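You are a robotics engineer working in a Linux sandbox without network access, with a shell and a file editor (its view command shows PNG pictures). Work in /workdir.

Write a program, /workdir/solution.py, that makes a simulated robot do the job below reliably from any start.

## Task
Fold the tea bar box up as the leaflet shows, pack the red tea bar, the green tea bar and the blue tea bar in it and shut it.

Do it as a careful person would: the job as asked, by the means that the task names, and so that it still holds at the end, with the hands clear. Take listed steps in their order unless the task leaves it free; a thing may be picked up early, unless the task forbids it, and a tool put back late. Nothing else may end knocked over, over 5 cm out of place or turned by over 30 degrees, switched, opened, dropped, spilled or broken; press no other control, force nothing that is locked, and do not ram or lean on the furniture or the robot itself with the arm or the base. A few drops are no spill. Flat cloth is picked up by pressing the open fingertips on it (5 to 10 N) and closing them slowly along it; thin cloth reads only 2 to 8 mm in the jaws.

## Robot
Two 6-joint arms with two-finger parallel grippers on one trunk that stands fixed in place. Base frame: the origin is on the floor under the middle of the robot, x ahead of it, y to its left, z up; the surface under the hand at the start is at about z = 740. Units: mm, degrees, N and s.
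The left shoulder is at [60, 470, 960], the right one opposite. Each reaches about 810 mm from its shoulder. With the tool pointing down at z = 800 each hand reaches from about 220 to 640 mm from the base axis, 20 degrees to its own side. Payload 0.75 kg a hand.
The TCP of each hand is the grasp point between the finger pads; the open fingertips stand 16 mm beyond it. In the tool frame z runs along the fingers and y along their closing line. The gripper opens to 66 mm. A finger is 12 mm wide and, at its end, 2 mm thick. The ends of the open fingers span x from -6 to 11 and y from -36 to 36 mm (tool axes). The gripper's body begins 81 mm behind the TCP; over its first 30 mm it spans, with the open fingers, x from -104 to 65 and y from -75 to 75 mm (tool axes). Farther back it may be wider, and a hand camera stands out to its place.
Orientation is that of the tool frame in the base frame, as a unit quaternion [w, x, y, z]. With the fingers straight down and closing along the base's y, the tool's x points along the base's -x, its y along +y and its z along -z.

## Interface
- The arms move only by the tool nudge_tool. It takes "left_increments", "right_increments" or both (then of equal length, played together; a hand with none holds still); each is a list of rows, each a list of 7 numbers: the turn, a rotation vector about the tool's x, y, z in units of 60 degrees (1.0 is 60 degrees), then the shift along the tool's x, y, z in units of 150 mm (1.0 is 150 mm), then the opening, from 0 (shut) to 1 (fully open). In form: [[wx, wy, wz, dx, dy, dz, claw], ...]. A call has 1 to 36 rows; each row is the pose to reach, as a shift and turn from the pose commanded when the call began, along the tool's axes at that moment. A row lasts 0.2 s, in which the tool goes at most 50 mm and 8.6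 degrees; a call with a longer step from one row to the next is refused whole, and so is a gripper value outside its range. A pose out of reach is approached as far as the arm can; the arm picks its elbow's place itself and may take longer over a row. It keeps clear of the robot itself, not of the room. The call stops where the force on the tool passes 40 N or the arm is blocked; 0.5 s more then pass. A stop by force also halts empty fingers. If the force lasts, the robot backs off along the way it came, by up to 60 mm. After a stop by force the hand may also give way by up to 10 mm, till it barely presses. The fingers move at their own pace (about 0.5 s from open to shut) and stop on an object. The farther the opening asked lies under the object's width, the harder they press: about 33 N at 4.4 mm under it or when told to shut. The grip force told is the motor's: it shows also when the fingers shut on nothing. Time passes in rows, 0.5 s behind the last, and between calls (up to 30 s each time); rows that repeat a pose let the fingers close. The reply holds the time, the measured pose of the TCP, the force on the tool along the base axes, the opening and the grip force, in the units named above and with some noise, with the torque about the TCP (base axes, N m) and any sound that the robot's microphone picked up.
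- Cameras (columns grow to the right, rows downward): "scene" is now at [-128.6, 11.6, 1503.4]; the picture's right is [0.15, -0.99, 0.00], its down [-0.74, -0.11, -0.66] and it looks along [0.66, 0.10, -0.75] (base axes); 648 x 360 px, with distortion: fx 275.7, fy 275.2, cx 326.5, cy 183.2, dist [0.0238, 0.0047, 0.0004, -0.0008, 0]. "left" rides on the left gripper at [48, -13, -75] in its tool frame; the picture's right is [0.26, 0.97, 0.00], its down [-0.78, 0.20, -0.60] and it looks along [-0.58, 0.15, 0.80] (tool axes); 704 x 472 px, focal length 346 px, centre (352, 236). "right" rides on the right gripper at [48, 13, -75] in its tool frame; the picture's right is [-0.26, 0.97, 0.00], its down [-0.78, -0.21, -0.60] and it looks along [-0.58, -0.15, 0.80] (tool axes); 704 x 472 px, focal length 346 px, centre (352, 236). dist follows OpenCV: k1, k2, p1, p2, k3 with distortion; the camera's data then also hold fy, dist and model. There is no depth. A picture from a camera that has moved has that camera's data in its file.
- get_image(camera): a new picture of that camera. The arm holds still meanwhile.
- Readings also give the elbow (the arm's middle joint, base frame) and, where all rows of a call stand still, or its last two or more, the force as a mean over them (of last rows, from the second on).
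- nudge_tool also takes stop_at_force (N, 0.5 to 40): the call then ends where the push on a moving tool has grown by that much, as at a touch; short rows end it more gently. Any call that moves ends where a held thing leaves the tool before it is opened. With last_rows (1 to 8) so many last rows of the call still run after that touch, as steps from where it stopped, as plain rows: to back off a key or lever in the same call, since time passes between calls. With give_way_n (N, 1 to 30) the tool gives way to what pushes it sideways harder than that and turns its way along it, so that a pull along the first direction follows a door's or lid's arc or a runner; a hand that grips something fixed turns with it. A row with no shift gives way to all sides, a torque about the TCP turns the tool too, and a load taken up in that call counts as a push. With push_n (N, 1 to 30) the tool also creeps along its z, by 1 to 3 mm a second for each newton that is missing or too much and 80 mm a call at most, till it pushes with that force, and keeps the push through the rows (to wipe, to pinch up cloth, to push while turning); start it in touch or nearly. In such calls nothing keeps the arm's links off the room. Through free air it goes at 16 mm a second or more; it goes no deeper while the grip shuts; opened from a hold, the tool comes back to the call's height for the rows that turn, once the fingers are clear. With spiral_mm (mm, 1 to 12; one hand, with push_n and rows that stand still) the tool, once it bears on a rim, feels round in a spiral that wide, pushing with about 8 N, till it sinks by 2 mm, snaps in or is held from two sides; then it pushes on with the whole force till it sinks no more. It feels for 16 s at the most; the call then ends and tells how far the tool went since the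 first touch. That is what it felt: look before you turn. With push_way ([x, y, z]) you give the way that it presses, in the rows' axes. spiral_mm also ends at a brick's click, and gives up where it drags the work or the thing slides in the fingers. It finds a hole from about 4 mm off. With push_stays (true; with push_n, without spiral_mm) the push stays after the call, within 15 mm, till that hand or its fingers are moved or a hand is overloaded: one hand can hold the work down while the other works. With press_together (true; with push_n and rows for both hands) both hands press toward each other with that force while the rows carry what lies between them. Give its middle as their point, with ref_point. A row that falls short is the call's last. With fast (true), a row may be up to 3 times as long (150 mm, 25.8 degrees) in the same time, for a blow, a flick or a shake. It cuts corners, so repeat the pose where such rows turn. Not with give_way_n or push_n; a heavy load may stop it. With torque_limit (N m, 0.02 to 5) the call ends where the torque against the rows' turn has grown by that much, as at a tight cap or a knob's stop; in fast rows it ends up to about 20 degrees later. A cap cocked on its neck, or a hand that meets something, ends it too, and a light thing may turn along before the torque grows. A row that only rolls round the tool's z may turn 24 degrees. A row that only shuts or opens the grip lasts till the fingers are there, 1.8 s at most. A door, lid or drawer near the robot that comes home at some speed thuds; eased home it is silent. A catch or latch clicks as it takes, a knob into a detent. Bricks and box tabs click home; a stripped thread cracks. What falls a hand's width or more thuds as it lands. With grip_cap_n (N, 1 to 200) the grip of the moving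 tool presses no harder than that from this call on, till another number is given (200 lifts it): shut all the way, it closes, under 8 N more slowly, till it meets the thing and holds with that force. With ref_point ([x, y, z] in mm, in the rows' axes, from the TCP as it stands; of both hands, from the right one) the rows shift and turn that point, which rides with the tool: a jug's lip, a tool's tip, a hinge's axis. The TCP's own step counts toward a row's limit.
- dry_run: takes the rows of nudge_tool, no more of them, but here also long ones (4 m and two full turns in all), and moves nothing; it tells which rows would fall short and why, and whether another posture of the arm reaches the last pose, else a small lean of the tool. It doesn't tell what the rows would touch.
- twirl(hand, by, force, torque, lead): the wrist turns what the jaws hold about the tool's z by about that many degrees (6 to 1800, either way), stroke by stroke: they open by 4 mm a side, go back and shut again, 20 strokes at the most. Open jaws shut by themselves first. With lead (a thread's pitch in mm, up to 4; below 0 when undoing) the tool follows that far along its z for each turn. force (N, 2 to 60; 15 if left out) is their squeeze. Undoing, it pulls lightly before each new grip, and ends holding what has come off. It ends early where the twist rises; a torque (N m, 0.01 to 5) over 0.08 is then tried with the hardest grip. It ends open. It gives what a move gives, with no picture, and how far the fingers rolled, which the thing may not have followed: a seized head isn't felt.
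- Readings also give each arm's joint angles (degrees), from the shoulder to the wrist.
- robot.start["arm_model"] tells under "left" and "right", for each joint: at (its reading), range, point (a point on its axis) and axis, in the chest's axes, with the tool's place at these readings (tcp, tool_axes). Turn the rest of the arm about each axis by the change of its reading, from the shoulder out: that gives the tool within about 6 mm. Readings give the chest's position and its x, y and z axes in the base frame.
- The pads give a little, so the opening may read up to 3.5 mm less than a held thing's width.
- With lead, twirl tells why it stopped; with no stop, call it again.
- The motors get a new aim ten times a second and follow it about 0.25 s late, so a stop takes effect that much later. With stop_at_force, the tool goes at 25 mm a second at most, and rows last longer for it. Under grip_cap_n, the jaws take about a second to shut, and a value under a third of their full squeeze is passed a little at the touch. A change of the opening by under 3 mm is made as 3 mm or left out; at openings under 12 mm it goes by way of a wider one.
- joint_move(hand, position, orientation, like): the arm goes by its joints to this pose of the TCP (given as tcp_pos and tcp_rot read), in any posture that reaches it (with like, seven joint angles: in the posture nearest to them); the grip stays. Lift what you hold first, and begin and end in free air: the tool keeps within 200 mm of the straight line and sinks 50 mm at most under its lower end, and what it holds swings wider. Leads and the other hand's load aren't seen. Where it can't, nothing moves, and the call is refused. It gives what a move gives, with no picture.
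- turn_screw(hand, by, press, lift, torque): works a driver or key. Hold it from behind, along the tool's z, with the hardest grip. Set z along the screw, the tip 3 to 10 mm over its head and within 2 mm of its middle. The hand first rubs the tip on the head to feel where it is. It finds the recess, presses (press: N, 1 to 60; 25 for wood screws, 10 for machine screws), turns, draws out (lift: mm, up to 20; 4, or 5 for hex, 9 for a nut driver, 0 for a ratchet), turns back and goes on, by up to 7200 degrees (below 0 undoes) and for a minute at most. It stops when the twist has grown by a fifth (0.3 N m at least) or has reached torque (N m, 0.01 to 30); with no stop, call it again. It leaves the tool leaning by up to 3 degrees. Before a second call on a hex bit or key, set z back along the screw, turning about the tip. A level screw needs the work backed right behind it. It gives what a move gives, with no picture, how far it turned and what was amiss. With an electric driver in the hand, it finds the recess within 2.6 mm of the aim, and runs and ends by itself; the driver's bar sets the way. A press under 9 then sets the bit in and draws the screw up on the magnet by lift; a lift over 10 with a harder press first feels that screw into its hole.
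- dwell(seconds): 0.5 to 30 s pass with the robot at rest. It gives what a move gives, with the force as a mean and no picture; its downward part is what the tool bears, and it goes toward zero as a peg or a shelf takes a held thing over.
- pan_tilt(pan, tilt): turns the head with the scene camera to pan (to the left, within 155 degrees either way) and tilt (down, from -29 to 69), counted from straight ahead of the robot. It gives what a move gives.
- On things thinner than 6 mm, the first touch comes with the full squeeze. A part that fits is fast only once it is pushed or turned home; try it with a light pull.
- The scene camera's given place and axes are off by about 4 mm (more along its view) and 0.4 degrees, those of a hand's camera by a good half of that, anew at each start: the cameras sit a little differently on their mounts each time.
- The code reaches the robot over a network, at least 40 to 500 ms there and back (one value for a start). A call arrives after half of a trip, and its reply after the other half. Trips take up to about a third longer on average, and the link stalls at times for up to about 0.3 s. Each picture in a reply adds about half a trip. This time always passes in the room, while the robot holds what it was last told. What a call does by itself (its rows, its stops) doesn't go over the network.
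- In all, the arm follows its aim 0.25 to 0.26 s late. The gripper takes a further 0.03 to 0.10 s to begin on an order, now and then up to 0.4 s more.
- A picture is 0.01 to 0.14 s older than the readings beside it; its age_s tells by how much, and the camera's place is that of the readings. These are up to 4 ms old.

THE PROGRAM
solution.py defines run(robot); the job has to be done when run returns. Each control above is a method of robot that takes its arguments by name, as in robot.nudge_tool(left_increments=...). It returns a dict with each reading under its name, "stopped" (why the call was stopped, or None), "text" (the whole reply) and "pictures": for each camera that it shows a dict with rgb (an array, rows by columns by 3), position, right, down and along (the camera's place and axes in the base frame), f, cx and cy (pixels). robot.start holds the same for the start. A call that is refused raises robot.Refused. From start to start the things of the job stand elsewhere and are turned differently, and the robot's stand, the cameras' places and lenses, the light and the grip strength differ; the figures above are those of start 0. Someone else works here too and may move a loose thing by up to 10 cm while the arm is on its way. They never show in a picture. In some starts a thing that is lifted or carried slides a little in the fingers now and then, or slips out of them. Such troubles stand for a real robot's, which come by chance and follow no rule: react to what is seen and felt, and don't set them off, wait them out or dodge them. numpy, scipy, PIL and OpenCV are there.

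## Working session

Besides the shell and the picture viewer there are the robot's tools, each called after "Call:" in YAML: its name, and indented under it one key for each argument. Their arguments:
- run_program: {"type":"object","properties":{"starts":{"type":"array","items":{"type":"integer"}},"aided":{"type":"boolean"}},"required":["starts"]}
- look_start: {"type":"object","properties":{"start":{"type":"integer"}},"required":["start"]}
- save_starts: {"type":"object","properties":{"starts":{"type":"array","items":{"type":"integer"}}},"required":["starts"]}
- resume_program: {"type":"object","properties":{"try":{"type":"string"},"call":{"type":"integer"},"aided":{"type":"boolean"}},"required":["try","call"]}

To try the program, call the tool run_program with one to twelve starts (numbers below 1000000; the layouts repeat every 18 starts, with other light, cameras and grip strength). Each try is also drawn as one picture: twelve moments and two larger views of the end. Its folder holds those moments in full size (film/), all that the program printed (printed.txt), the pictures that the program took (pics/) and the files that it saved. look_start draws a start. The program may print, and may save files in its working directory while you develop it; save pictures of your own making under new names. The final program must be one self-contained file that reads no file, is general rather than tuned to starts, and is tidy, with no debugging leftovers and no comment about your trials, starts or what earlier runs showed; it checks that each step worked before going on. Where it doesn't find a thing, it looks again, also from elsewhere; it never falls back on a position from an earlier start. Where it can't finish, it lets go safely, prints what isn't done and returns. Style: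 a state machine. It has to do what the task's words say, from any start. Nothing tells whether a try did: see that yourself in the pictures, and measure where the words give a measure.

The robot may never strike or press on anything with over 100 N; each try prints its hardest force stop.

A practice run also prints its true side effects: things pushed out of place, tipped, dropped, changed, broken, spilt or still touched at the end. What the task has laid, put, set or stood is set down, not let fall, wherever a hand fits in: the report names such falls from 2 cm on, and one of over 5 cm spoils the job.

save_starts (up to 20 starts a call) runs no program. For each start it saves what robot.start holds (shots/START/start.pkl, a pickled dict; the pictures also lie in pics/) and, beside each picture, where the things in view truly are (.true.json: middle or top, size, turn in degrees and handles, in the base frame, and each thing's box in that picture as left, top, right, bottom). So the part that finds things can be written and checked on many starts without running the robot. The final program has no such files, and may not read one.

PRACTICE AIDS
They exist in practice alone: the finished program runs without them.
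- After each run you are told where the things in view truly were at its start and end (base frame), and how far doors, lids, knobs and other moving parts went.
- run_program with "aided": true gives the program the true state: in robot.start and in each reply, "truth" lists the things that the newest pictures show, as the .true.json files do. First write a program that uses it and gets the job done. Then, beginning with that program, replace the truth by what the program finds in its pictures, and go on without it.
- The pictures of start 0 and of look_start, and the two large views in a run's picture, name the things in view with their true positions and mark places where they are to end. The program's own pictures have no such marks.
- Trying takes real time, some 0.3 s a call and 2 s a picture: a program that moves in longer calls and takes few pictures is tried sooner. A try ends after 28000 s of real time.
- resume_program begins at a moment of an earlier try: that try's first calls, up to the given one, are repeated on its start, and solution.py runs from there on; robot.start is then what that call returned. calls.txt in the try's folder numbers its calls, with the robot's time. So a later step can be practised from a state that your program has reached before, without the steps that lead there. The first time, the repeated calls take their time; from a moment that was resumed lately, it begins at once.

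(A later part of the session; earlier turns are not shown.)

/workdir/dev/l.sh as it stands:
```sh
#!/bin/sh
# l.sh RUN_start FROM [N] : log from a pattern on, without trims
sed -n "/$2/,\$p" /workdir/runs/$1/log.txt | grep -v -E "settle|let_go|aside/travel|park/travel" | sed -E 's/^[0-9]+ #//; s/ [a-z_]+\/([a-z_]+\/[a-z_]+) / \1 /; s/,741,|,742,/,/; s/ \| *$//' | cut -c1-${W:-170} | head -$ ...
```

```bash
cd /workdir; sed -n 1,360p src/e_job.py
```

```text
# ------------------------------------------------------------------ the job

CLOSING = {"left": -X, "right": X}
PARKED = {"left": Pose([280, 400, 980], leaning(-X)), "right": Pose([290, -350, 970], leaning(X))}
SURVEY_VIEWS = {"left": [(X, 330, 330, 190), (Y, 280, 200, 170), (-X, 300, 150, 170)],
                "right": [(-X, 330, -170, 190), (Y, 300, -50, 170), (X, 330, 0, 170)]}
CLOSE_VIEWS = {"left": [(Y, -60, 230, 90, 30), (-X, 0, 150, 90, 25), (-X, 70, 50, 80, 12), (-X, -70, 30, 80, 0)],
               "right": [(Y, -60, -120, 80, -25), (X, -40, -30, 80, -25), (X, 60, -50, 80, -25), (X, -20, 60, 80, -28)]}
FRONT, BACK, LID = ("front wall", "wall top", "inner wall"), ("back wall", "lid"), ("back wall", "lid", "flap")
LID_SHAPES = (30, 0, 52), (42, 6, 52), (51, 51, 48), (80, 62, 52), (87, 80, 80), (88, 94, 86)  # from open to shut
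SLOTS = {"red": -50.0, "green": 50.0, "blue": 0.0}
WALL_Y, LID_Y = 66.0, -50.0  # where the box is put for the work on its walls and on its lid


def angle_path(keys, step):
    """Sets of angles from the first given one through those that lie beyond it, evenly spaced by their sum."""
    keys = np.array([keys[0]] + [key for key in keys[1:] if sum(key) > sum(keys[0])], float)
    sums = keys.sum(1)
    return [vec(*(np.interp(total, sums, column) for column in keys.T))
            for total in np.linspace(sums[0], sums[-1], int((sums[-1] - sums[0]) / step) + 2)]


class Job:
    """The state machine. A state's method does its step, checks it and names the next state, or raises Trouble."""

    def __init__(self, robot):
        self.robot = robot
        self.hands = Hands(robot)
        self.arms = self.hands.arms
        self.eyes = Eyes(robot, self.arms)
        self.box = None
        self.room = None
        self.holding = None
        self.failures = Counter()

    def run(self, state="survey"):
        while state != "done":
            try:
                state = getattr(self, state)()
            except (Trouble, self.robot.Refused) as trouble:
                print(f"{state}: {trouble}")
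                self.failures[state] += 1
                self.let_go()
                if self.failures[state] > 5:
                    print(f"Not done: {state} and what follows.")
                    return
        print("The box is folded, packed and shut.")

    # ---- states

    def survey(self):
        """Finds the blank and the room on the table, and calibrates the arms on it."""
        for hand in HANDS:
            self.hands.jump(hand, PARKED[hand])
        self.robot.pan_tilt(pan=0, tilt=HEAD_TILT)
        self.box, scene = self.eyes.find_blank()
        views = [scene]
        for hand in HANDS:
            for closing, x, y, height in SURVEY_VIEWS[hand]:
                self.hands.travel(hand, Pose([x, y, TABLE_Z + height], leaning(closing)), opening=FULL_OPENING)
                views.append(self.eyes.look(hand))
            self.park(hand)
        self.eyes.calibrate(self.box, views)
        self.hands.clutter = clutter_in(scene)
        ahead = (self.hands.clutter > 0) & (abs(PLAN[..., 1] - 160) < 220)
        self.room = max(PLAN[ahead][:, 0].min(initial=700), 490)
        return "clear_table"

    def clear_table(self):
        """Slides the bars out of the place where the box is folded."""
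        limit = max(535, (self.box.pose @ vec(131.5, -126, 0))[0] + 25)
        for _ in range(8):
            self.park("right")
            view = self.eyes.look("scene")
            bars = [self.find_bar(colour, view) for colour in SLOTS]
            bars = [bar for bar in bars if bar.corners[:, 1].max() > CLEAR_Y and bar.corners[:, 0].min() < limit]
            if not bars:
                return "place_blank"
            self.slide_bar(view, *bars)
        raise Trouble("bars still lie in the way")

    def place_blank(self):
        """Slides the blank to where both hands reach all of it, and calibrates the arms there."""
        self.eyes.inspect(self.box)
        self.place_for("far side")
        views = []
        for hand in HANDS:
            for closing, x, y, height, lean in CLOSE_VIEWS[hand]:
                self.hands.travel(hand, self.box.pose @ Pose([x, y, height], leaning(closing, 0, lean)),
                                  opening=FULL_OPENING)
                views.append(self.eyes.look(hand))
            self.aside(hand)
        self.eyes.calibrate(self.box, views + [self.eyes.look("scene")])
        return "sides"

    def sides(self):
        for name, x in (("far side", -16), ("near side", 16)):
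            if self.box.angles[name] < 79:
                self.hold_for(name, "right", (x, -18), lean=32, opening=64, force=26)
                self.fold_up(name, 34, -X, 45, 158, lean=12)
                ears = [name.replace("side", ear) for ear in ("front ear", "back ear")]
                self.check_fold({name: 86, ears[0]: -30, ears[1]: -30}, 79, "left")
        return "front_ears"

    def front_ears(self):
        for name in ("near front ear", "far front ear"):
            if self.box.angles[name] < 68:
                self.hold_for(name, "left", (0, 100), lean=25, opening=60, force=24)
                self.fold_ear("right", name, 152, 44)
                self.check_fold({name: 83}, 68, "right")
        return "back_ears"

    def back_ears(self):
        for name in ("far back ear", "near back ear"):
            if self.box.angles[name] < 80:
                self.hold_for(name, "right", (0, -104), lean=8, opening=60, force=24)
                self.fold_ear("left", name, 172, 40)
                self.check_fold({name: 93}, 80, "left")
        return "front_wall"

    def front_wall(self):
        """Raises the front wall, rolls it over the ears and clicks its tabs into the base."""
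        self.hold_for("front wall", "left", (0, 30), lean=38, opening=0, force=24)
        across = Across(self.box.crease("front wall", -47), Y)
        if self.box.angles["front wall"] < 78 or self.folded(FRONT) < 230:
            self.roll_front(across)
        else:
            self.hands.approach("right", across((CARD / 2 - 17, 8), 2, 24), 24, 80 * Z)
        self.seat_front(across)
        self.check_fold(dict(zip(FRONT, (90, 80, 100))), 78, "right", 1)
        if not self.hands.clicks:
            raise Trouble("the tabs have not clicked home")
        self.box.angles.update({"near side": 89, "far side": 89, "near front ear": 90, "far front ear": 90})
        return "wings"

    def wings(self):
        for name in ("near wing", "far wing"):
            if self.box.angles[name] < 82:
                self.hold_for(name, "right", (0, 144), lean=28, opening=64, force=27)
                self.fold_up(name, 25, -X, 37, 174, lean=14, limit=18)
                self.check_fold({name: 92}, 82, "left")
        return "flap"

    def flap(self):
        """Creases the flap only so far that it will spring against the front wall and keep the lid shut."""
        self.hold_for("flap", "right", (0, 144), lean=28, opening=64, force=27)
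        self.fold_up("flap", 0, Y, 37, 108 + 6 * self.failures["flap"], tilts=(-5, -20))
        self.check_fold({"flap": 51}, 42, "left")
        return "back_wall"

    def back_wall(self):
        self.hold_for("back wall", "right", (0, -22), lean=12, opening=30, force=26)
        self.eyes.inspect(self.box, BACK)
        if self.folded(BACK) < 11:
            self.lift_lid()
            self.box.angles.update(zip(BACK, (15, 3)))
            self.eyes.inspect(self.box, BACK)
            if self.folded(BACK) < 11:
                raise Trouble("the lid has not come off the table")
        self.raise_back()
        self.check_fold(dict(zip(BACK, (41, 15))), 30)
        return "pack"

    def pack(self):
        self.release()
        self.park("left")
        for _ in range(16):
            self.park("right")
            view = self.eyes.inspect(self.box)[0]
            bars = [self.find_bar(colour, view) for colour in SLOTS]
            bar, *others = [bar for bar in bars if not self.is_packed(bar)] or [None]
            if bar is None:
                return "shut"
            if self.grip_for(bar) is None or any(bar.is_hemmed_by(other) for other in others):
                self.slide_bar(view, bar)
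            elif self.take(bar):
                self.put_in(bar)
        raise Trouble("not all bars are in the box")

    def shut(self):
        if self.lid_angle() < 160:
            self.tuck_lid()
        else:
            self.hands.approach("left", *self.on_lid(89, self.folded(BACK) - 95), 50 * Z + 30 * Y)
        self.press_lid()
        for hand in HANDS:
            self.aside(hand)
        self.hands.wait(4)
        self.box.angles.update(zip(LID, LID_SHAPES[-1]))
        if self.lid_angle() < 174:
            raise Trouble("the lid has not stayed shut")
        return "done"

    # ---- getting ready for a step

    def park(self, hand):
        if np.linalg.norm(self.arms[hand].target.p - PARKED[hand].p) > 20:
            self.hands.travel(hand, PARKED[hand], opening=FULL_OPENING)

    def aside(self, hand):
        pose = Pose([0, 290, 170], leaning(-X, 0, 10)) if hand == "left" else Pose([0, -240, 150], leaning(X, 0, -10))
        pose = self.box.pose @ pose
        if self.hands.awkwardness(hand, pose) == np.inf:
            self.park(hand)
        elif np.linalg.norm(self.arms[hand].target.p - pose.p) > 100:
            self.hands.travel(hand, pose)

    def release(self):
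        """Lifts the hand that holds the box down."""
        if self.holding:
            self.hands.lift(self.holding[0], 85)
        self.holding = None

    def let_go(self):
        """Gets both hands free and out of the way."""
        holder, self.hands.holder, self.holding = self.hands.holder, None, None
        try:
            if self.hands.carrying:
                self.hands.set_down("right")
            for hand in sorted(HANDS, key=lambda name: name == holder):
                arm = self.arms[hand]
                arm.push, arm.strain = np.zeros(3), np.zeros(6)
                self.hands.play(hand, [arm.pose] * 2, min(arm.width + 8, FULL_OPENING), grip_cap_n=200)
                self.hands.lift(hand, 110)
            for hand in HANDS:
                self.park(hand)
        except (Trouble, self.robot.Refused) as trouble:
            print(f"While letting go: {trouble}")

    def place_for(self, name):
        """Slides the box to where the hands have room for a panel, between the platform and the leaflet."""
        if name in ("near wing", "far wing", "flap", "back wall"):
            low, high, level = 354, min(388, self.room - 134), LID_Y
        elif "far" in name:
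            low, high, level = 330, min(388, self.room - 148), WALL_Y
        else:
            low, high, level = 379 if "near" in name else 365, min(396, self.room - 120), WALL_Y
        goal = vec(np.clip(382, low + 6, max(low + 6, high - 6)), level, 0)
        for _ in range(4):
            x, y, yaw = self.box.place
            if low <= x <= max(high, low + 12) and abs(y - level) < 11 and abs(yaw) < 4.5:
                return
            self.slide_box(goal)
            self.eyes.inspect(self.box)
        raise Trouble("the box does not slide to its place")

    def slide_box(self, goal):
        """Turning the box takes both hands; one is enough to shift it, or to bring it within reach of both."""
        def path(hand, *spots):
            return self.hands.drag_path(hand, self.box, [vec(x, y, CARD) for x, y in spots], goal, 60)

        self.release()
        flat = self.box.angles["front wall"] < 20
        paths = {"left": path("left", (0, 183)), "right": path("right", (0, -95 if flat else -15))}
        if abs(self.box.place[2]) < 3 or None in paths.values():
            goal = vec(*goal[:2], self.box.place[2])
            paths = {"left": path("left", (0, 40), (50, 40)) if flat else path("left", (0, 5))}
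        for hand in HANDS:
            self.aside(hand)
        self.hands.drag(paths, 60, 14 if len(paths) == 1 else 11)
        self.box.place[:] = goal
        for hand in paths:
            self.aside(hand)

    def hold_for(self, name, hand, spot, lean, opening, force):
        """Places the box for the work on a panel and holds it down with one hand."""
        self.place_for(name)
        if self.holding != (hand, spot):
            self.release()
            self.aside(HANDS[hand == "left"])
            touch = fingertip(vec(*spot, CARD), Z, leaning(CLOSING[hand], 0, self.arms[hand].side * lean), opening)
            self.holding, place = (hand, spot), self.box.place.copy()
            self.hands.press(hand, self.box.pose @ touch, force, opening, 80)
            self.hands.holder = hand
            self.eyes.inspect(self.box)
            if np.linalg.norm(self.box.place - place) > 10:
                raise Trouble("the box has moved")

    def folded(self, names):
        return sum(self.box.angles[name] for name in names)

    def lid_angle(self):
        """Looks how far the lid has swung; at 180 degrees it is shut."""
        self.eyes.inspect(self.box, LID, shapes=angle_path(LID_SHAPES, 7))
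        return self.folded(BACK)

    def check_fold(self, expected, least, hand=None, count=3):
        """Looks at a fold and those that go with it; an overfolded panel is given time to spring back."""
        name, angle = next(iter(expected.items()))
        for _ in range(3):
            self.box.angles.update(expected)
            self.eyes.inspect(self.box, list(expected)[:count], [hand] if hand else [])
            if self.box.angles[name] < angle + 20:
                break
            self.hands.wait(4)
        else:
            self.box.angles.update(expected)
        if self.box.angles[name] < least:
            raise Trouble(f"the {name} stands at {self.box.angles[name]:.0f} degrees only")

    def detour(self, pose):
        """A way for the left hand to a pose that keeps it clear of the right hand."""
        now = self.arms["left"].target
        if np.linalg.norm(now.p - pose.p) < 100 or now.p[2] > TABLE_Z + 160:
            return []
        return [blend(now, pose, 0.5).shifted(45 * Y + 40 * Z)]

    # ---- folding

    def fold_up(self, name, y, closing, length, final, tilts=(-6, -6), lean=0.0, limit=31):
        """With the left hand, levers a panel off the table and bends it to `final`, from where it springs back."""
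        hands, box, arm = self.hands, self.box, self.arms["left"]

        def crease():
            return Across(box.crease(name, y * PANELS[name].outward[0]), closing)

        for _ in range(5):
            via = self.detour(crease()((length, 0), 0))
            if box.angles[name] > 24:
                break
            if hands.lever("left", crease(), length, 44, 16, tilts[0], FULL_OPENING, via):
                box.angles[name] = 15
                self.eyes.inspect(box)
                break
            self.eyes.inspect(box, [name], ["left"])
        else:
            raise Trouble(f"the finger slips off the {name}'s edge")
        across, first = crease(), box.angles[name]

        def edge(a):
            return length * heading(a) + CARD / 2 * (heading(a - 90) + [0, 1])

        def opening(a):
            return np.interp(a, [40, 105], [FULL_OPENING, 22])

        def behind(a, clear=0.0):
            tilt = np.interp(a, [40, 125], tilts)
            below = np.interp(a, [35, 70], [min(edge(first)[1] - 2, 7), 7])
            point = edge(a) - below * heading(max(a, 86 + tilt)) + clear * heading(max(a - 90, 0))
            return across(point, tilt, opening(a), True, np.interp(a, [40, 110], [0, lean]))

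        def push(a):
            return -np.interp(a, [30, 80], [7, 0]) * across.towards(a) + (1 + a / 30) * across.towards(a + 90)

        def reached():
            out, up = edge(aim) - 7 * heading(aim) + across.split(arm.miss)
            return np.degrees(np.arctan2(up - CARD / 2, out) + CARD / 2 / length) % 360

        if first > 24:
            hands.approach("left", behind(first, 10), opening(first), via=via)
        else:
            hands.go("left", behind(first, 9), behind(first, 6), mm=10)
        aim = min(final, 128)
        angles = np.linspace(first, aim, int((aim - first) / 11) + 2)
        hands.play("left", [behind(a) for a in (first, *angles)], [opening(a) for a in (first, first, *angles[:-1])],
                   [push(a) for a in (first, *angles)])
        for force in (6, 12, 17, 21, 24, 24, 24):
            if reached() > final - 3 or np.linalg.norm(arm.force) > limit:
```

```bash
cd /workdir; sed -n 360,700p src/e_job.py
```

```text
            if reached() > final - 3 or np.linalg.norm(arm.force) > limit:
                break
            aim = min(reached() + 9, final)
            hands.play("left", [behind(aim)], pushes=[force * across.towards(aim + 90)])
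        arm.push, bent = np.zeros(3), reached()
        back = [behind(a, 2) for a in np.linspace(aim, max(0.57 * final + 1.5, 88), 5)]
        hands.play("left", back + between(back[-1], back[-1].shifted(60 * Z + 10 * across.out), 20, 8))
        if bent < final - 20:
            box.angles[name] = 0.55 * bent
            raise Trouble(f"the {name} has been bent to {bent:.0f} degrees only")

    def fold_ear(self, hand, name, final, radius):
        """Sweeps an ear inward with one finger, then squeezes it toward its side between both."""
        panel, height = PANELS[name], 17
        side = PANELS[panel.parent]
        inward, along = -side.outward, panel.outward
        outer, axes = -np.sign(CLOSING[hand] @ inward), leaning(CLOSING[hand], 0, 24 * along[1])
        slant = cos(self.box.angles[panel.parent])
        hinge, spare = vec(side.hinge[0], panel.hinge[1], height) - inward * height * slant, max(28 * slant, 0)

        def behind(a, opening, finger, clear=0.0, r=radius):
            normal = along * sin(a) - inward * cos(a)
            point = hinge + r * (along * cos(a) + inward * sin(a)) + normal * (CARD / 2 + clear)
            return self.box.pose @ fingertip(point, normal, axes, opening, finger), opening

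        def astride(a, gap, clear=0.0):
            return behind(a, min(FULL_OPENING, radius * sin(a) + CARD / 2 * (1 - cos(a)) + gap), -outer, clear)

        def play(rows):
            self.hands.play(hand, [pose for pose, _ in rows + rows[-1:]], [opening for _, opening in rows[:1] + rows])

        angle = self.box.angles[name]
        first = np.clip(angle, 0, 30)
        start = behind(first, 50, outer, 10 + spare - 58 * sin(min(angle, 0)))[0]
        self.hands.approach(hand, start, 50, 55 * Z, self.detour(start) if hand == "left" else ())
        play([(pose, 50) for pose in between(start, behind(first, 50, outer)[0], 15, 8)]
             + [behind(a, np.interp(a, [10, 70], [50, 22]), outer) for a in np.linspace(first, 102, 8)[1:]]
             + [behind(102, opening, outer, 0, 34) for opening in (10, 0)])
        play([behind(84, opening, -outer, 0, 34) for opening in (0, 14, 28, 42, 56)]
             + [astride(a, np.interp(a, [90, 130, final], [13 + spare, 4 + spare, 0]))
                for a in np.linspace(96, final, 8)]
             + [astride(final, 0)])
        back = [astride(a, np.interp(a, [110, final], [20, 8]), 3) for a in np.linspace(final, 0.57 * final - 16.5, 6)]
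        last, opening = back[-1]
        play(back + [(pose, opening) for pose in between(last, last.shifted(70 * Z), 35, 8)])

    def raise_front(self, across):
        """Levers the front wall off the table by its edge, then gets under it and stands it up.
        Returns the angles at which the finger then holds it."""
        hands, box, tilt = self.hands, self.box, -38
        for _ in range(6):
            if self.folded(FRONT) > 14:
                break
            if hands.lever("right", Across(box.crease("wall top", -47), Y), 51.9, 60, 13, -14, 30):
                box.angles.update(zip(FRONT, (0, 15, 4)))
                break
            self.eyes.inspect(box, FRONT[1:2], ["right"])
        else:
            raise Trouble("the finger slips off the front wall's edge")
        first = vec(*(box.angles[name] for name in FRONT))
        low = min(box.profile(FRONT, first, -168.5)[1] - 3, 20)

        def behind(angles, squeeze):
            total = angles.sum()
            below = np.interp(total, [first.sum(), max(60, first.sum() + 1)], [low, 16])
            return across(box.profile(FRONT, angles, -168.5) - below * heading(max(total, 115 + tilt))
                          + (2 - squeeze) * heading(max(total - 90, 0)), tilt, np.interp(total, [85, 110], [0, 66]))

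        if np.linalg.norm(self.arms["right"].target.p - behind(first, 0).p) > 70:
            hands.approach("right", behind(first, -14).shifted(15 * Z), 0, 40 * (Z + across.out), within=4)
        hands.go("right", behind(first, -14).shifted(15 * Z), behind(first, -8), mm=12, opening=0)
        path = angle_path([first, (92, max(first[1], 0) + 7, max(first[2], 0) + 4)], 9)
        box.angles["front wall"] = 44
        hands.play("right", [behind(first, 0)] + [behind(a, np.interp(a.sum(), [40, 80], [5, 2])) for a in path],
                   [0] + [np.interp(a.sum(), [85, 110], [0, 66]) for a in path])
        return path[-1]

    def roll_front(self, across):
        """Stands the front wall up and, with the jaws astride it, bends its inner part over the ears and down."""
        hands, box, arm = self.hands, self.box, self.arms["right"]

        def astride(wall, top, inner, reach, tilt, gap, force):
            point = box.profile(FRONT, (wall, top, inner), -123.4 - reach, -1)
            opening = min(FULL_OPENING, (CARD / 2 + gap - point[0]) / cos(tilt))
            return across(point, tilt, opening), opening, -force * Z

        def bend(count, *goal):
            poses, openings, pushes = zip(*(astride(*key) for key in np.linspace(now, goal, count + 1)))
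            hands.play("right", poses[1:] + poses[-1:], openings, pushes[1:] + pushes[-1:])
            now[:] = goal

        if self.folded(FRONT[1:]) < 60:
            now = [*self.raise_front(across), 31, -38, 30, 0]
            bend(5, 92, 42, 24, 33, -38, 24, 2)
            bend(3, 91, 48, 28, 33, -42, 0, 2)
        else:
            now = [90, 48, 28, 33, -42, 0, 2]
            behind = [across((out, up), -38, FULL_OPENING, True) for out, up in ((44, 18), (20, 20), (CARD / 2, 24))]
            hands.approach("right", behind[0], FULL_OPENING, 50 * Z + 45 * across.out, within=4)
            hands.go("right", *behind[1:], mm=7)
            hands.go("right", astride(*now)[0], mm=5, opening=astride(*now)[1])
        box.angles.update(zip(FRONT, (48, 45, 30)))
        # Pressed close to its upper crease, the inner wall bends the narrow wall top over before it gives way itself.
        tries = min(self.failures["front_wall"], 2)
        bend(7, 90, 45, 25, 7 - 2 * tries, -53, 0, 0)
        bend(6, 90, 88, 30, 7 - 2 * tries, -53, 0, 20 + 4 * tries)
        bend(8, 90, 90, 42, 37, -5, 0, 3)
        arm.push = np.zeros(3)
        deep = (38, 18), (37, 13), (34, 9), (32, 6)
        hands.follow("right", [across((CARD / 2 - opening, height), 2, opening) for opening, height in deep],
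                     [opening for opening, _ in deep], chunk=2, within=1.5, limit=16)

    def seat_front(self, across):
        """Squeezes the inner wall against the front wall and draws it down till its tabs click into the base."""
        hands, arm = self.hands, self.arms["right"]

        def pinch(opening, height):
            return across((CARD / 2 - opening, height), 2, opening)

        openings = np.linspace(min(arm.opening, 29), 11, 7)
        hands.play("right", [pinch(opening, 9) for opening in (*openings, 10, 10, 10)],
                   (*openings[:4], 14, 8, 0, 0, 0, 0))
        upright = arm.width < 14
        for grip, height in ((7, 8), (8, 17), (11, 17)):
            if hands.clicks or not upright:
                break
            if height > 9:
                hands.play("right", [pinch(12, z) for z in (3, 3, 10, height, height)], 15, [0 * Z] * 5)
                hands.play("right", [pinch(10, height)] * 2, 0, grip_cap_n=grip)
            pulls = np.linspace((height, 10), (3, 2 * grip + 2), 6)
            hands.play("right", [pinch(10, z) for z, _ in pulls] + [pinch(10, 3)], 0,
                       [-force * Z for _, force in (*pulls, pulls[-1])], grip_cap_n=grip)
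        arm.push, (gap, opening) = np.zeros(3), (16, 22) if upright else (34, FULL_OPENING)
        middle = [across((CARD / 2 - gap / 2, z), 2) for z in (5, 5, 5, 10, 30, 60, 90)]
        hands.play("right", middle, opening, grip_cap_n=200)

    def lift_lid(self):
        """Lifts the lid by a wing and eases it back, which leaves room for a finger under it."""
        hands, box, arm = self.hands, self.box, self.arms["left"]

        def at(angles):
            axes = box.pose.R @ turn(X * (0.9 * angles.sum() - 25)) @ leaning(-X, 14)
            point = box.panel_poses(dict(zip(BACK, angles)))["lid"] @ vec(-78, 190, 17)
            return Pose(point - axes @ vec(PAD_X, 0, TIP), axes)

        first, top = vec(*(box.angles[name] for name in BACK)), (49.6, 12.4)
        hands.approach("left", at(first), 30)
        hands.play("left", [arm.target] * 4, 0, grip_cap_n=10)
        hands.play("left", [at(a) for a in angle_path([first, top], 7)])
        hands.play("left", [at(a) for a in angle_path([(22, max(first[1], 1)), top], 9)[::-1]])
        away = arm.target.shifted(-60 * arm.target.R[:, 2])
        hands.play("left", [arm.target] * 2 + between(arm.target, away, 30, 8), 30, grip_cap_n=200)

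    def behind_lid(self, angles, below, squeeze):
        """The pose in which the shut left hand lies against the lid's outside, that far from its free edge."""
        total, tilt = sum(angles), -45
        point = self.box.profile(BACK, angles, 250.7) - below * heading(max(total, 115 + tilt))
        return Across(self.box.crease("back wall"), Y)(point + (2 - squeeze) * heading(max(total - 90, 0)), tilt)

    def raise_back(self):
        """Pushes the lid up from below, then slides down its outside to stand the back wall against the ears."""
        hands, arm, out = self.hands, self.arms["left"], self.box.pose.R @ Y
        first = [self.box.angles[name] for name in BACK]
        start = self.behind_lid(first, 20, -10)
        hands.approach("left", start.shifted(60 * out + 30 * Z), 0, 80 * Z, within=5)
        hands.go("left", start, mm=20)
        hands.play("left", [self.behind_lid(a, 20, 2) for a in angle_path([first, (54, 41)], 8)])
        below, wall, lid = np.array([(20, 54, 41), (72, 66, 39), (108, 76, 32), (136, 90, 17)]).T
        poses = [self.behind_lid((np.interp(b, below, wall), np.interp(b, below, lid)), b, 1)
                 for b in np.linspace(20, 136, 9)]
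        hands.play("left", poses[:5])
        hands.follow("left", poses[5:], 0, chunk=4)
        hands.go("left", *(arm.target.shifted(y * out + z * Z) for y, z in ((30, 8), (110, 60), (170, 160))), mm=20)

    def on_lid(self, wall, lid):
        """The left hand's pose and opening with one fingertip on the lid. Toward the end of the lid's swing the other
        fingertip lies against the back wall."""
        total = wall + lid
        line = 116.6 + np.interp(total, [95, 125, 145, 182], [102, 56, 55, 62])
        opening = np.interp(total, [100, 140], [0, 64])
        point = self.box.profile(BACK, (wall, lid), line, -1)
        return Across(self.box.crease("back wall"), Y)(point, max(total - 190, -45), opening), opening

    def tuck_lid(self):
        """The left hand swings the lid over and backs the box, while the right one guides the flap in."""
        hands, box, left, right = self.hands, self.box, self.arms["left"], self.arms["right"]
        first, out, lead = [box.angles[name] for name in BACK], box.pose.R @ Y, -3.0

        def front(y, z):
            return box.pose @ fingertip(vec(0, y, z), -Y, leaning(Y, 0, -50))

        def on_flap(lid, flap):
            y, z = box.profile(LID, (89, lid, flap), 249.2 + 24)
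            return front(71.6 + y + lead, z)

        def together(rows):
            """A row is the lid's angle, the push on the lid, the right hand's pose and its push on the flap."""
            lids, weights, poses, pushes = zip(*rows)
            hands.send({"left": left.steps(*zip(*(self.on_lid(89, lid) for lid in lids)),
                                           [-w * Z - (1 + 0.5 * p) * out for w, p in zip(weights, pushes)]),
                        "right": right.steps(poses, [0] * len(poses), [p * out for p in pushes])})

        hands.approach("right", front(-73, 32), 0, 35 * (Z - out))
        start = self.behind_lid(first, 30, -10)
        hands.approach("left", start.shifted(50 * out + 10 * Z), 0, 50 * Z, within=5)
        hands.go("left", start, mm=20)
        keys = first, (80, min(first[1] + 8, 58)), (89, min(first[1] + 30, 62)), (89, 67)
        poses, openings = zip(*(self.on_lid(*angles) for angles in angle_path(keys, 6)))
        hands.play("left", poses + poses[-1:], openings[:1] + openings, [-2 * Z - out] * (len(poses) + 1))
        hands.insist("left", 2, 12)
        hands.go("right", front(-105, 35), front(-105, 95), on_flap(67, 28), free=True)
        hands.settle("right", 2)
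        together((lid, 2 + 0.5 * push, on_flap(lid, flap), push)
                 for lid, flap, push in np.linspace((67, 40, -1), (69, 106, 6), 9))
        for _ in range(4):
            short = (left.miss - right.miss) @ out - lead
            if short < 1.2:
                break
            lead += min(short, 5)
            together([(69, 5, on_flap(69, 106), 6)])
        together((lid, 6, on_flap(lid, 106), 6) for lid in (71, 73, 75, 77))
        together((lid, 9, on_flap(77, 106).shifted(-back * out), push)
                 for lid, back, push in ((79, 0, 6), (81, 1, 6), (83, 3, 3), (84, 8, 0)))
        hands.go("right", front(-100, 58), mm=12)

    def press_lid(self):
        hands, arm = self.hands, self.arms["left"]
        for lid, weight in ((88, 9), (92, 11), (94, 14)):
            if arm.force[2] < 20:
                hands.play("left", *zip(self.on_lid(89, lid)), [-weight * Z])
        arm.push, arm.strain = np.zeros(3), np.zeros(6)
        out = self.box.pose.R @ Y
        hands.go("left", arm.target.shifted(8 * Z), arm.target.shifted(16 * Z + 5 * out), mm=3)
        hands.go("left", arm.target.shifted(60 * (out + Z)))

    # ---- the bars

    def find_bar(self, colour, view):
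        """Finds a bar in a view of the scene or, failing that, from elsewhere."""
        def views():
            yield view
            for closing, x, y in ((Y, 280, -200), (-Y, 400, -200), (-X, 380, -150), (X, 380, -50)):
                self.hands.travel("right", Pose([x, y, TABLE_Z + 220], leaning(closing)), opening=FULL_OPENING)
                yield self.eyes.look("right")

        bar = self.eyes.find_bar(colour, views())
        if bar is None:
            raise Trouble(f"the {colour} bar is not to be seen")
        return bar

    def slide_bar(self, view, *bars):
        """Slides the one of these bars that has the freest way to a place where it can be taken."""
        plans = [free_spot(view, bar, self.arms["right"].points[1]) for bar in bars]
        best = np.argmin([cost for cost, _ in plans])
        spots = [vec(x, 0, BAR[2]) for x in (0, 24, -24)]
        try:
            self.hands.drag({"right": self.hands.drag_path("right", bars[best], spots, plans[best][1], 18)}, 18, 8)
        except Trouble as trouble:
            print(f"sliding the {bars[best].colour} bar: {trouble}")
            self.hands.lift("right")

    def is_packed(self, bar):
        x, y, _ = abs(self.box.pose.inverse() @ bar.pose.p)
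        return x < 78 and y < 55

    def grip_for(self, bar):
        """The easiest pose that grips a bar across its middle, or None."""
        depth = 12 if SLOTS[bar.colour] else 9
        grips = []
        for yaw in (0, 180):
            for lean in (0, 12, -12, 24, -24):
                axes = turn(Z * yaw) @ leaning(Y, lean)
                point = Z * (BAR[2] - depth + 0.5 * PAD_HALF_WIDTH * abs(sin(lean)))
                pose = bar.pose @ Pose(point - axes @ vec(PAD_X, 0, TIP), axes)
                stations = pose, pose.shifted(80 * Z), self.set_down_pose(bar, pose).shifted(56 * Z)
                cost = max(self.hands.awkwardness("right", station) for station in stations)
                grips.append((cost + abs(lean), pose))
        cost, pose = min(grips, key=lambda grip: grip[0])
        return pose if cost < 32 else None

    def take(self, bar):
        """Looks at a bar from close by and grips it; returns whether it is in the jaws."""
        hands, arm, grip = self.hands, self.arms["right"], self.grip_for(bar)
        hands.travel("right", grip @ Pose([20, 0, -75]), opening=FULL_OPENING)
        if not self.eyes.confirm(bar, "right"):
            return False
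        grip = self.grip_for(bar) or grip
        try:
            hands.approach("right", grip, 58, -30 * grip.R[:, 2], within=1.3)
        except Trouble as trouble:
            print(f"taking the {bar.colour} bar: {trouble}")
        else:
            hands.play("right", [grip] * 2, 0, grip_cap_n=10)
            if abs(arm.width - BAR[1]) < 5:
                return True
        hands.play("right", [grip] * 2, 58, grip_cap_n=200)
        hands.lift("right")
        return False

    def set_down_pose(self, bar, grip):
        """The pose that holds a bar so gripped just over its place; beside a side, the hand leans away from it."""
        x, held = SLOTS[bar.colour], bar.pose.inverse() @ grip
        lean = -9 * np.sign(x)
        middle = vec(x, 4, CARD + 1 + BAR[1] / 2 * abs(sin(lean)))
        poses = [self.box.pose @ Pose(middle, turn(Y * lean) @ turn(Z * yaw)) @ held for yaw in (90, -90)]
        return max(poses, key=lambda pose: pose.R[:, 1] @ X)

    def put_in(self, bar):
        """Carries the gripped bar low over the table, lifts it over the front wall and sets it down in its place."""
        hands, arm, x = self.hands, self.arms["right"], SLOTS[bar.colour]
        pose = self.set_down_pose(bar, arm.pose)
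        above = pose.shifted(self.box.pose.R @ turn(-9 * np.sign(x) * Y) @ (55 * Z))
        gate = pose.shifted(self.box.pose.R @ vec(-x, -160, 0))
        height = 30 if (self.box.pose.inverse() @ bar.corners)[:, 1].max() < -90 else 58
        lifted = arm.target.shifted(height * Z)
        near, hands.carrying = blend(pose, above, 0.1), True
        held = hands.go("right", lifted, mm=10) \
            and hands.go("right", Pose([*gate.p[:2], lifted.p[2]], lifted.R)) \
            and hands.play("right", hands.route("right", gate.shifted(26 * Z))) \
            and hands.go("right", gate.shifted(56 * Z), above, free=True)
        if held:
            hands.settle("right", 1.5)
            held = hands.play("right", between(above, near, 15, 8) + between(near, pose, 3, 8))
        hands.carrying = False
        hands.play("right", [arm.target] * 2, min(arm.width + 5.5, 50), grip_cap_n=200)
        if held:
            hands.go("right", above)
        else:
            print(f"The {bar.colour} bar has slipped out of the jaws.")
        hands.lift("right", 90)


def run(robot):
    Job(robot).run()
```

```bash
cd /workdir; W=190 dev/l.sh 067_start29 "STATE front_wall" 40; echo; echo ======; W=190 dev/l.sh 067_start30 "STATE front_wall" 34; cat dev/wrap.py
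```

```text
174 STATE front_wall
175 release/lift R(2,-103,85) e(1,1,0) F(0,-1,-1) w60
177 press/approach L(2,32,11) e(2,0,1) F(-2,1,1) w0
178 hold_for/press L(2,32,4) e(2,0,-1) F(3,-3,16) w0
179 hold_for/press L(2,32,4) e(2,0,-1) F(2,-2,23) w0
180 SEE front_wall/hold_for [381.8  63.2   0.4] err[-1.8  0.6  0. ] NS=83/82 NFE=85/83 NBE=94/93 FS=86/86 FFE=84/84 FBE=99/98
181 press/approach L(2,32,4) e(2,0,-1) F(3,-3,24) w0 R(-46,-160,10) e(-1,0,1) F(1,-1,0) w30
182 lever/press L(2,32,4) e(2,0,-1) F(4,-4,23) w0 R(-46,-161,4) e(-2,-1,0) F(-1,-2,12) w30
183 raise_front/lever L(2,32,4) e(2,0,-1) F(2,5,23) w0 R(-46,-152,4) e(-1,2,0) F(-2,-11,4) w32
184 raise_front/lever L(2,32,4) e(2,1,-1) F(3,1,22) w0 R(-46,-127,49) e(-1,1,0) F(-2,-9,6) w31 | WT=45 IW=16 
185 raise_front/lever L(2,33,4) e(1,1,-1) F(4,-3,24) w0 R(-44,-161,21) e(1,0,1) F(0,1,0) w30 | WT=18 IW=2 
186 roll_front/raise_front R(-41,-174,4) e(4,-1,0) F(0,-1,1) w0 | WT=16 
187 roll_front/raise_front R(-39,-84,58) e(6,-5,0) F(-1,-5,1) w66 | FW=39 WT=21 IW=3 
188 roll_front/bend R(-41,-69,40) e(4,-7,-6) F(0,-2,0) w66 | FW=42 
189 roll_front/bend R(-40,-59,39) e(4,-6,-5) F(0,-5,2) w53 | FW=65 FFE=86 
  REC stopped in row 9 (right hand): the held thing left the tool; the commanded pose is now the measured one
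191 w_rec/recover L(2,34,4) e(2,2,-1) F(5,-5,19) w0 | FW=74 WT=-12 IW=-7 NS=81 NFE=86 FS=84 box(383,65,0,0) 
191 roll_front/bend R(-42,-73,39) e(0,0,0) F(0,-1,1) w18
192 roll_front/bend R(-40,-70,29) e(5,-5,-7) F(5,6,11) w28 | FW=60 WT=-2 IW=-1 NS=91 NFE=88 
193 roll_front/bend R(-47,-60,15) e(-3,-6,-7) F(-3,-5,1) w37 | FW=72 WT=7 IW=2 NS=85 
194 roll_front/follow R(-44,-60,11) e(1,-6,-3) F(-3,-5,1) w37 | FW=76 WT=8 
195 follow/insist R(-44,-60,10) e(1,-5,-3) F(-3,-5,1) w37 | FFE=87 
196 follow/insist R(-43,-56,10) e(1,-2,-3) F(-1,-3,1) w37 | FW=79 WT=6 
197 follow/insist R(-43,-56,11) e(1,-2,-3) F(-1,-6,-2) w37
198 roll_front/follow R(-42,-54,9) e(2,3,2) F(0,-1,1) w32 | FW=84 WT=3 
199 follow/insist R(-42,-55,8) e(2,2,2) F(3,1,5) w32
200 follow/insist R(-43,-56,8) e(2,1,2) F(4,2,6) w31 | FW=82 WT=5 
201 follow/insist R(-45,-58,8) e(-1,-1,1) F(1,-4,4) w31 | FW=80 
202 front_wall/seat_front R(-45,-65,9) e(0,3,0) F(4,5,2) w5 | FW=90 WT=-4 IW=-2 FFE=90 
203 front_wall/seat_front R(-45,-65,9) e(0,3,6) F(-1,-2,22) w6
204 front_wall/seat_front R(-45,-64,18) e(-1,3,0) F(1,2,-2) w16 | FW=83 WT=3 IW=1 
205 front_wall/seat_front R(-45,-66,18) e(-1,2,1) F(3,4,0) w7 | FW=87 
206 front_wall/seat_front R(-46,-66,9) e(-2,2,6) F(-2,-3,23) w7 | FW=84 
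207 front_wall/seat_front R(-46,-65,16) e(-1,2,-1) F(2,1,-3) w15 | FW=81 
208 front_wall/seat_front R(-46,-65,17) e(-1,3,0) F(3,6,-0) w6 | FW=90 
209 front_wall/seat_front R(-46,-65,9) e(-1,3,6) F(-1,-2,29) w6 | NS=88 
210 front_wall/seat_front R(-46,-64,89) e(-2,1,-1) F(-1,-2,-2) w22 | FW=82 WT=6 box(381,66,0,0) 
212 SEE front_wall/check_fold [380.1  66.6   0.4] err[-1.3  0.2  0.1] FW=62/82 WT=80/6 IW=100/2 NS=83/86 NFE=85/89 NBE=94/93 FS=86/84 FFE=85/88 FBE=99/98
!! front_wall: the front wall stands at 62 degrees only
220 STATE front_wall

======
164 STATE front_wall
165 release/lift R(2,-110,86) e(1,-1,1) F(0,0,-1) w60
168 press/approach L(2,32,12) e(2,0,2) F(-2,1,2) w0
169 hold_for/press L(2,32,4) e(2,0,-1) F(3,-2,16) w0
170 hold_for/press L(2,32,4) e(2,0,-1) F(4,-4,22) w0 | box(377,66,0,0) 
171 SEE front_wall/hold_for [379.1  67.9   0.6] err[1.7 1.5 0.3] NS=81/80 NFE=83/82 NBE=93/92 FS=87/87 FFE=87/84 FBE=95/98
172 press/approach L(2,33,4) e(2,0,-1) F(3,-4,23) w0 R(-44,-159,9) e(0,1,0) F(1,0,1) w30
173 lever/press L(2,33,4) e(2,0,-1) F(4,-4,22) w0 R(-45,-159,4) e(0,1,0) F(0,1,10) w29
174 lever/press L(2,33,4) e(2,0,-1) F(4,-3,22) w0 R(-44,-159,4) e(0,1,0) F(-2,-1,18) w30
175 lever/press L(2,33,4) e(2,0,-1) F(2,-4,22) w0 R(-44,-159,4) e(0,1,0) F(-1,1,13) w29
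176 raise_front/lever L(2,34,4) e(2,1,-1) F(1,2,24) w0 R(-45,-154,4) e(0,0,0) F(-2,-13,7) w32
177 raise_front/lever L(2,34,4) e(2,1,-1) F(2,2,21) w0 R(-44,-135,45) e(0,-7,-4) F(-5,-12,8) w31 | WT=31 IW=23 
178 raise_front/lever L(2,34,4) e(2,1,-1) F(2,-3,25) w0 R(-45,-161,21) e(-1,1,1) F(0,1,1) w30 | WT=11 IW=7 
179 roll_front/raise_front R(-43,-175,4) e(1,-2,0) F(-2,-1,1) w0
180 roll_front/raise_front R(-39,-82,62) e(5,-3,4) F(-2,-3,2) w66 | FW=84 WT=25 IW=16 NFE=88 FS=86 FFE=89 
181 roll_front/bend R(-39,-64,48) e(5,-2,2) F(0,-2,4) w66 | FW=91 WT=40 IW=22 NFE=96 FFE=92 
182 roll_front/bend R(-39,-56,44) e(5,-2,1) F(-2,-3,4) w53 | WT=48 FFE=100 
183 roll_front/bend R(-40,-67,51) e(5,0,2) F(0,-2,5) w20 | WT=37 IW=13 NS=82 NFE=94 FFE=95 
184 roll_front/bend R(-40,-68,33) e(4,-3,-3) F(4,3,16) w28 | FW=86 WT=93 IW=23 NS=90 NFE=89 FS=90 FFE=89 
185 roll_front/bend R(-43,-56,22) e(1,-2,0) F(-2,-2,3) w39 | FW=88 WT=97 IW=34 
186 roll_front/follow R(-43,-57,16) e(2,-2,2) F(-2,-2,4) w36 | IW=43 
187 follow/insist R(-42,-56,12) e(2,-2,-1) F(-2,-4,4) w36 | IW=46 
188 follow/insist R(-42,-56,12) e(2,-1,-2) F(1,-1,4) w37
189 follow/insist R(-42,-56,12) e(2,-1,-2) F(0,1,4) w37
  REC stopped in row 3 (right hand): the held thing left the tool; the commanded pose is now the measured one
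191 w_rec/recover L(2,34,4) e(1,1,-1) F(4,-3,23) w0 | IW=54 box(377,68,0,0) 
191 roll_front/follow R(-43,-58,5) e(0,0,0) F(1,1,0) w31
192 front_wall/seat_front R(-43,-68,6) e(1,0,-3) F(4,7,-5) w8 | FW=90 WT=71 IW=110 NS=88 
193 front_wall/seat_front R(-43,-68,4) e(2,0,1) F(-1,0,18) w9 | WT=80 IW=100  heard: click, click
194 front_wall/seat_front R(-41,-66,90) e(3,-1,0) F(1,-1,-1) w22 | IW=98 
196 SEE front_wall/check_fold [377.8  68.    0.5] err[ 1.4 -0.   0. ] FW=89/89 WT=79/82 IW=100/98 NS=81/89 NFE=85/90 NBE=93/92 FS=88/90 FFE=85/90 FBE=95/98
196 STATE wings
197 release/lift L(4,31,87) e(2,-1,2) F(0,1,-1) w0 | box(375,69,0,0) 
202 press/approach L(-3,8,6) e(-5,4,-4) F(-1,1,0) w60

# ---------------- development wrapper: logging only
import pickle, sys, traceback
from scipy.optimize import least_squares
np.set_printoptions(precision=1, suppress=True, linewidth=200)
LOG=open('log.txt','w'); JQ=open('jq.txt','w')
def log(*a): print(*a,file=LOG,flush=True)
NM={'left side':'near side','right side':'far side','left front ear':'near front ear','right front ear':'far front ear','left back ear':'near back ear','right back ear':'far back ear','left lid wing':'near wing','right lid wing':'far wing','lid flap':'flap'}
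def short(k): return ''.join(w[0] for w in k.split()).upper()+('g' if 'wing' in k else '')
def truth(r): return {NM.get(n,n):t for t in r.get('truth',[]) for n in [t['name'].replace('tea bar box ','')]}
def true_place(T):
    K=[k for k in ('near side','far side','front wall','back wall') if k in T]; b=T['tea bar box']; c=np.array(b['centre'],float)
    A=np.array([(0,0)]+[PANELS[k].hinge for k in K],float); B=np.array([c[:2]]+[T[k]['pivot'][:2] for k in K])
    return least_squares(lambda x:np.r_[((A@turn(Z*x[2])[:2,:2].T+x[:2])-B).ravel(),x[2]-b['yaw']],[c[0],c[1],b['yaw']]).x
def iv(v): return '('+','.join(f'{x:.0f}' if abs(x)>=.5 else '0' for x in v)+')'
RANGE=[[-175.0, 175.0], [-104.0, 70.0], [0.0, 0.0], [2.0, 178.0], [-175.0, 175.0], [-105.0, 126.0], [-175.0, 175.0]]
class Counted:
    def __init__(s,robot):
        s.r=robot; s.n=0; s.Refused=robot.Refused; s.start=dict(robot.start); s.start.setdefault('arm_model',{h:{'range':RANGE} for h in HANDS}); s.last=s.start; s.scene=s.start
        if STATE:
            d=pickle.loads(STATE); s.start={**d['reading'],**s.start,'pictures':dict.fromkeys(('scene',*HANDS),dict(position=[0,0,0],right=X,down=Y,along=Z))}; s.last=s.scene=s.start
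    def __getattr__(s,k):
        def f(**a):
            s.n+=1; t=s.last.get('time',0); s.last=getattr(s.r,k)(**a); s.last.setdefault('time',t)
            if a.get('camera')=='scene': s.scene=s.last
            return s.last
        return f
J=[None]; LAST={}; SEEN=[]
def where():
    f=sys._getframe(2); out=[]
    while f:
        n=f.f_code.co_name
        if n not in('play','go','send','w_send','report','run','w_state','<module>','w_inspect') and f.f_globals is globals(): out.append(n)
        f=f.f_back
    return '/'.join(out[:3][::-1])
def changes(r):
    T=truth(r); s=''
    for k in PANELS:
        if k in T and abs(T[k]['now']-LAST.get(k,0))>=1.5: LAST[k]=T[k]['now']; s+=f" {short(k)}={LAST[k]:.0f}"
    if 'tea bar box' in T:
        b=T['tea bar box']; p=vec(*b['centre'],b['yaw'],b['tilt'] or 0)
        if abs(p-LAST.get('box',0)).max()>=2: LAST['box']=p; s+=' box'+iv(p)
    for t in r.get('truth',[]):
        if t['name']=='tea bar':
            p=vec(*t['centre'],t['yaw'],t['tilt'] or 0)
            if not any(abs(p-o).max()<3 for o in LAST.setdefault('bars',[])): LAST['bars'].append(p); s+=' bar'+iv(p)
    return s
_send=Mover.send
def w_send(self,steps,**o):
    n=self.robot.n; q0={h:self.arms[h].q.copy() for h in steps}
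    try: return _send(self,steps,**o)
    finally: report(self,steps,q0)
def report(self,steps,q0):
    job=J[0]; r=self.reply; s=''; stop=r['stopped']
    inv=job.box.pose.inverse() if job.box else Pose()
    for h,a in self.arms.items():
        if h in steps or 'lever' in where(): s+=f" {h[0].upper()}{iv(inv@(a.pose@(TIP*Z)))} e{iv(inv.R@a.miss)} F{iv(inv.R@a.force)} w{a.width:.0f}"
    if 'settle' in where() or where().endswith('approach'):
        for h in steps: a=self.arms[h]; print('JQ',self.robot.n,h,where().endswith('settle'),*np.round(np.r_[a.q-a.aim,a.q-q0[h],a.way,a.lag.ravel(),a.q],3),file=JQ,flush=True)
    extra=[l for l in r['text'].split('\n') if any(k in l for k in('sound','short','hear','click','slip'))]
    log(f"{r['time']:.0f} #{self.robot.n} {where()}{s} |{changes(r)}",f'STOP {stop[:90]}' if stop else '',*extra)
Mover.send=w_send
_rec=Mover.recover
def w_rec(self,stop):
    log('  REC',stop[:150]); return _rec(self,stop)
Mover.recover=w_rec
def compare(box,tag):
    r=J[0].robot.scene; T=truth(r); s=''
    if 'tea bar box' in T: s+=' err'+str(box.place-true_place(T))
    for k,v in box.angles.items():
        t=T[k]['now'] if k in T else None
        if abs(v)>2 or t and abs(t)>2: s+=f" {short(k)}={v:.0f}"+(f"/{t:.0f}" if t is not None else '')
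    log(f"{J[0].robot.last['time']:.0f} #{J[0].robot.n} SEE {tag} {box.place}{s}")
_inspect=Eyes.inspect
def w_inspect(self,box,folds=(),hands=(),shapes=()):
    before=(box.place.copy(),dict(box.angles)); n=self.robot.n
    try: views=_inspect(self,box,folds,hands,shapes)
    finally: compare(box,where())
    T=truth(self.robot.scene)
    SEEN.append(dict(n=n,before=before,after=(box.place.copy(),dict(box.angles)),folds=list(folds),truth=self.robot.scene.get('truth'),views=[(name,v.pose.p,v.pose.R,v.focal,v.centre,v.distortion,v.camera.tint) for name,v in zip(('scene',*hands),views)]))
    pickle.dump(SEEN,open('seen.pkl','wb'))
    if HELP:
        for k in box.angles:
            t=T[k]['now'] if k in T else box.angles[k]
            if abs(box.angles[k]-t)>6: log('  OVERRIDE',k,round(box.angles[k]),round(t)); box.angles[k]=t
    return views
Eyes.inspect=w_inspect
_cal=Eyes.calibrate
def w_cal(self,box,views):
    try: _cal(self,box,views)
    finally:
        compare(box,'calibrate'); blank=Box(box.place)
        for h,c in self.cameras.items():
            m=[abs(misses([v.trace(blank,5)])) for v in views if v.camera is c]
            log('  CAL',h,c.arm.offset if c.arm else '',c.mount,[(int((x<1.5).sum()),len(x),round(float(np.mean(np.minimum(x,2))),2)) for x in m if len(x)])
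Eyes.calibrate=w_cal
_fb=Eyes.find_bar
def w_fb(self,colour,views):
    bar=_fb(self,colour,views); B=[t for t in self.robot.last.get('truth',[]) if t['name']=='tea bar']; s=''
    if bar and B:
        t=min(B,key=lambda t:np.hypot(*(bar.place[:2]-t['centre'][:2]))); e=bar.place-[*t['centre'][:2],t['yaw']]; e[2]=(e[2]+90)%180-90; s='err'+iv(e)
    log(f'  BAR {colour}',bar and iv(bar.place),bar and 'in box '+iv(J[0].box.pose.inverse()@bar.pose.p),s); return bar
Eyes.find_bar=w_fb
_cf=Eyes.confirm
def w_cf(self,bar,hand):
    old=bar.place.copy(); r=_cf(self,bar,hand); log('  CONFIRM',bar.colour,r,bar.place-old); return r
Eyes.confirm=w_cf
_print=print
def print(*a,**k):
    _print(*a,**k)
    if 'file' not in k: _print('!!',*a,file=LOG,flush=True)
class Stop(Exception): pass
ARM=('adrift','lag','way','opening','push','strain','aim','offset')
def wrap_state(name):
    f=getattr(Job,name)
    def w_state(s):
        log(f"{s.robot.last['time']:.0f} #{s.robot.n} STATE {name}")
        if s.box: pickle.dump(dict(state=name,holder=s.hands.holder,n=s.robot.n,arms={h:({k:getattr(a,k) for k in ARM},a.command.p,a.command.R) for h,a in s.arms.items()},reading={k:v for k,v in s.hands.reply.items() if k not in('pictures','truth')},cams={k:(c.mount,c.tint,c.seat and (c.seat.p,c.seat.R)) for k,c in s.eyes.cameras.items()},box=(s.box.place,s.box.angles),clutter=np.packbits(s.hands.clutter),job={k:v for k,v in s.__dict__.items() if k not in('robot','hands','arms','eyes','box')}),open(f'state{s.robot.n}.pkl','wb'))
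        if name==STOP or s.failures[name]>=MAXFAIL: raise Stop
        return f(s)
    setattr(Job,name,w_state)
for _n in('survey','clear_table','place_blank','sides','front_ears','back_ears','front_wall','wings','flap','back_wall','pack','shut'): wrap_state(_n)
def run(robot):
    s=J[0]=Job(Counted(robot)); state='survey'
    if STATE:
        d=pickle.loads(STATE); state=d['state']; s.robot.n=d['n']; s.hands.holder=d['holder']; s.box=Box(*d['box']); s.__dict__.update(d['job'])
        s.hands.clutter=np.unpackbits(d['clutter'])[:s.hands.clutter.size].reshape(s.hands.clutter.shape)
        for h,(a,p,R) in d['arms'].items(): s.arms[h].__dict__.update(a,command=Pose(p,R))
        for k,(m,t,e) in d['cams'].items(): c=s.eyes.cameras[k]; c.mount,c.tint,c.seat=m,t,e and Pose(*e)
    try: s.run(state)
    except Stop: pass
    except Exception: log('!! CRASH',traceback.format_exc())
    log(f"{s.robot.last['time']:.0f} #{s.robot.n} END")
    compare(s.box,'end') if s.box and s.eyes.look('scene') else 0
```

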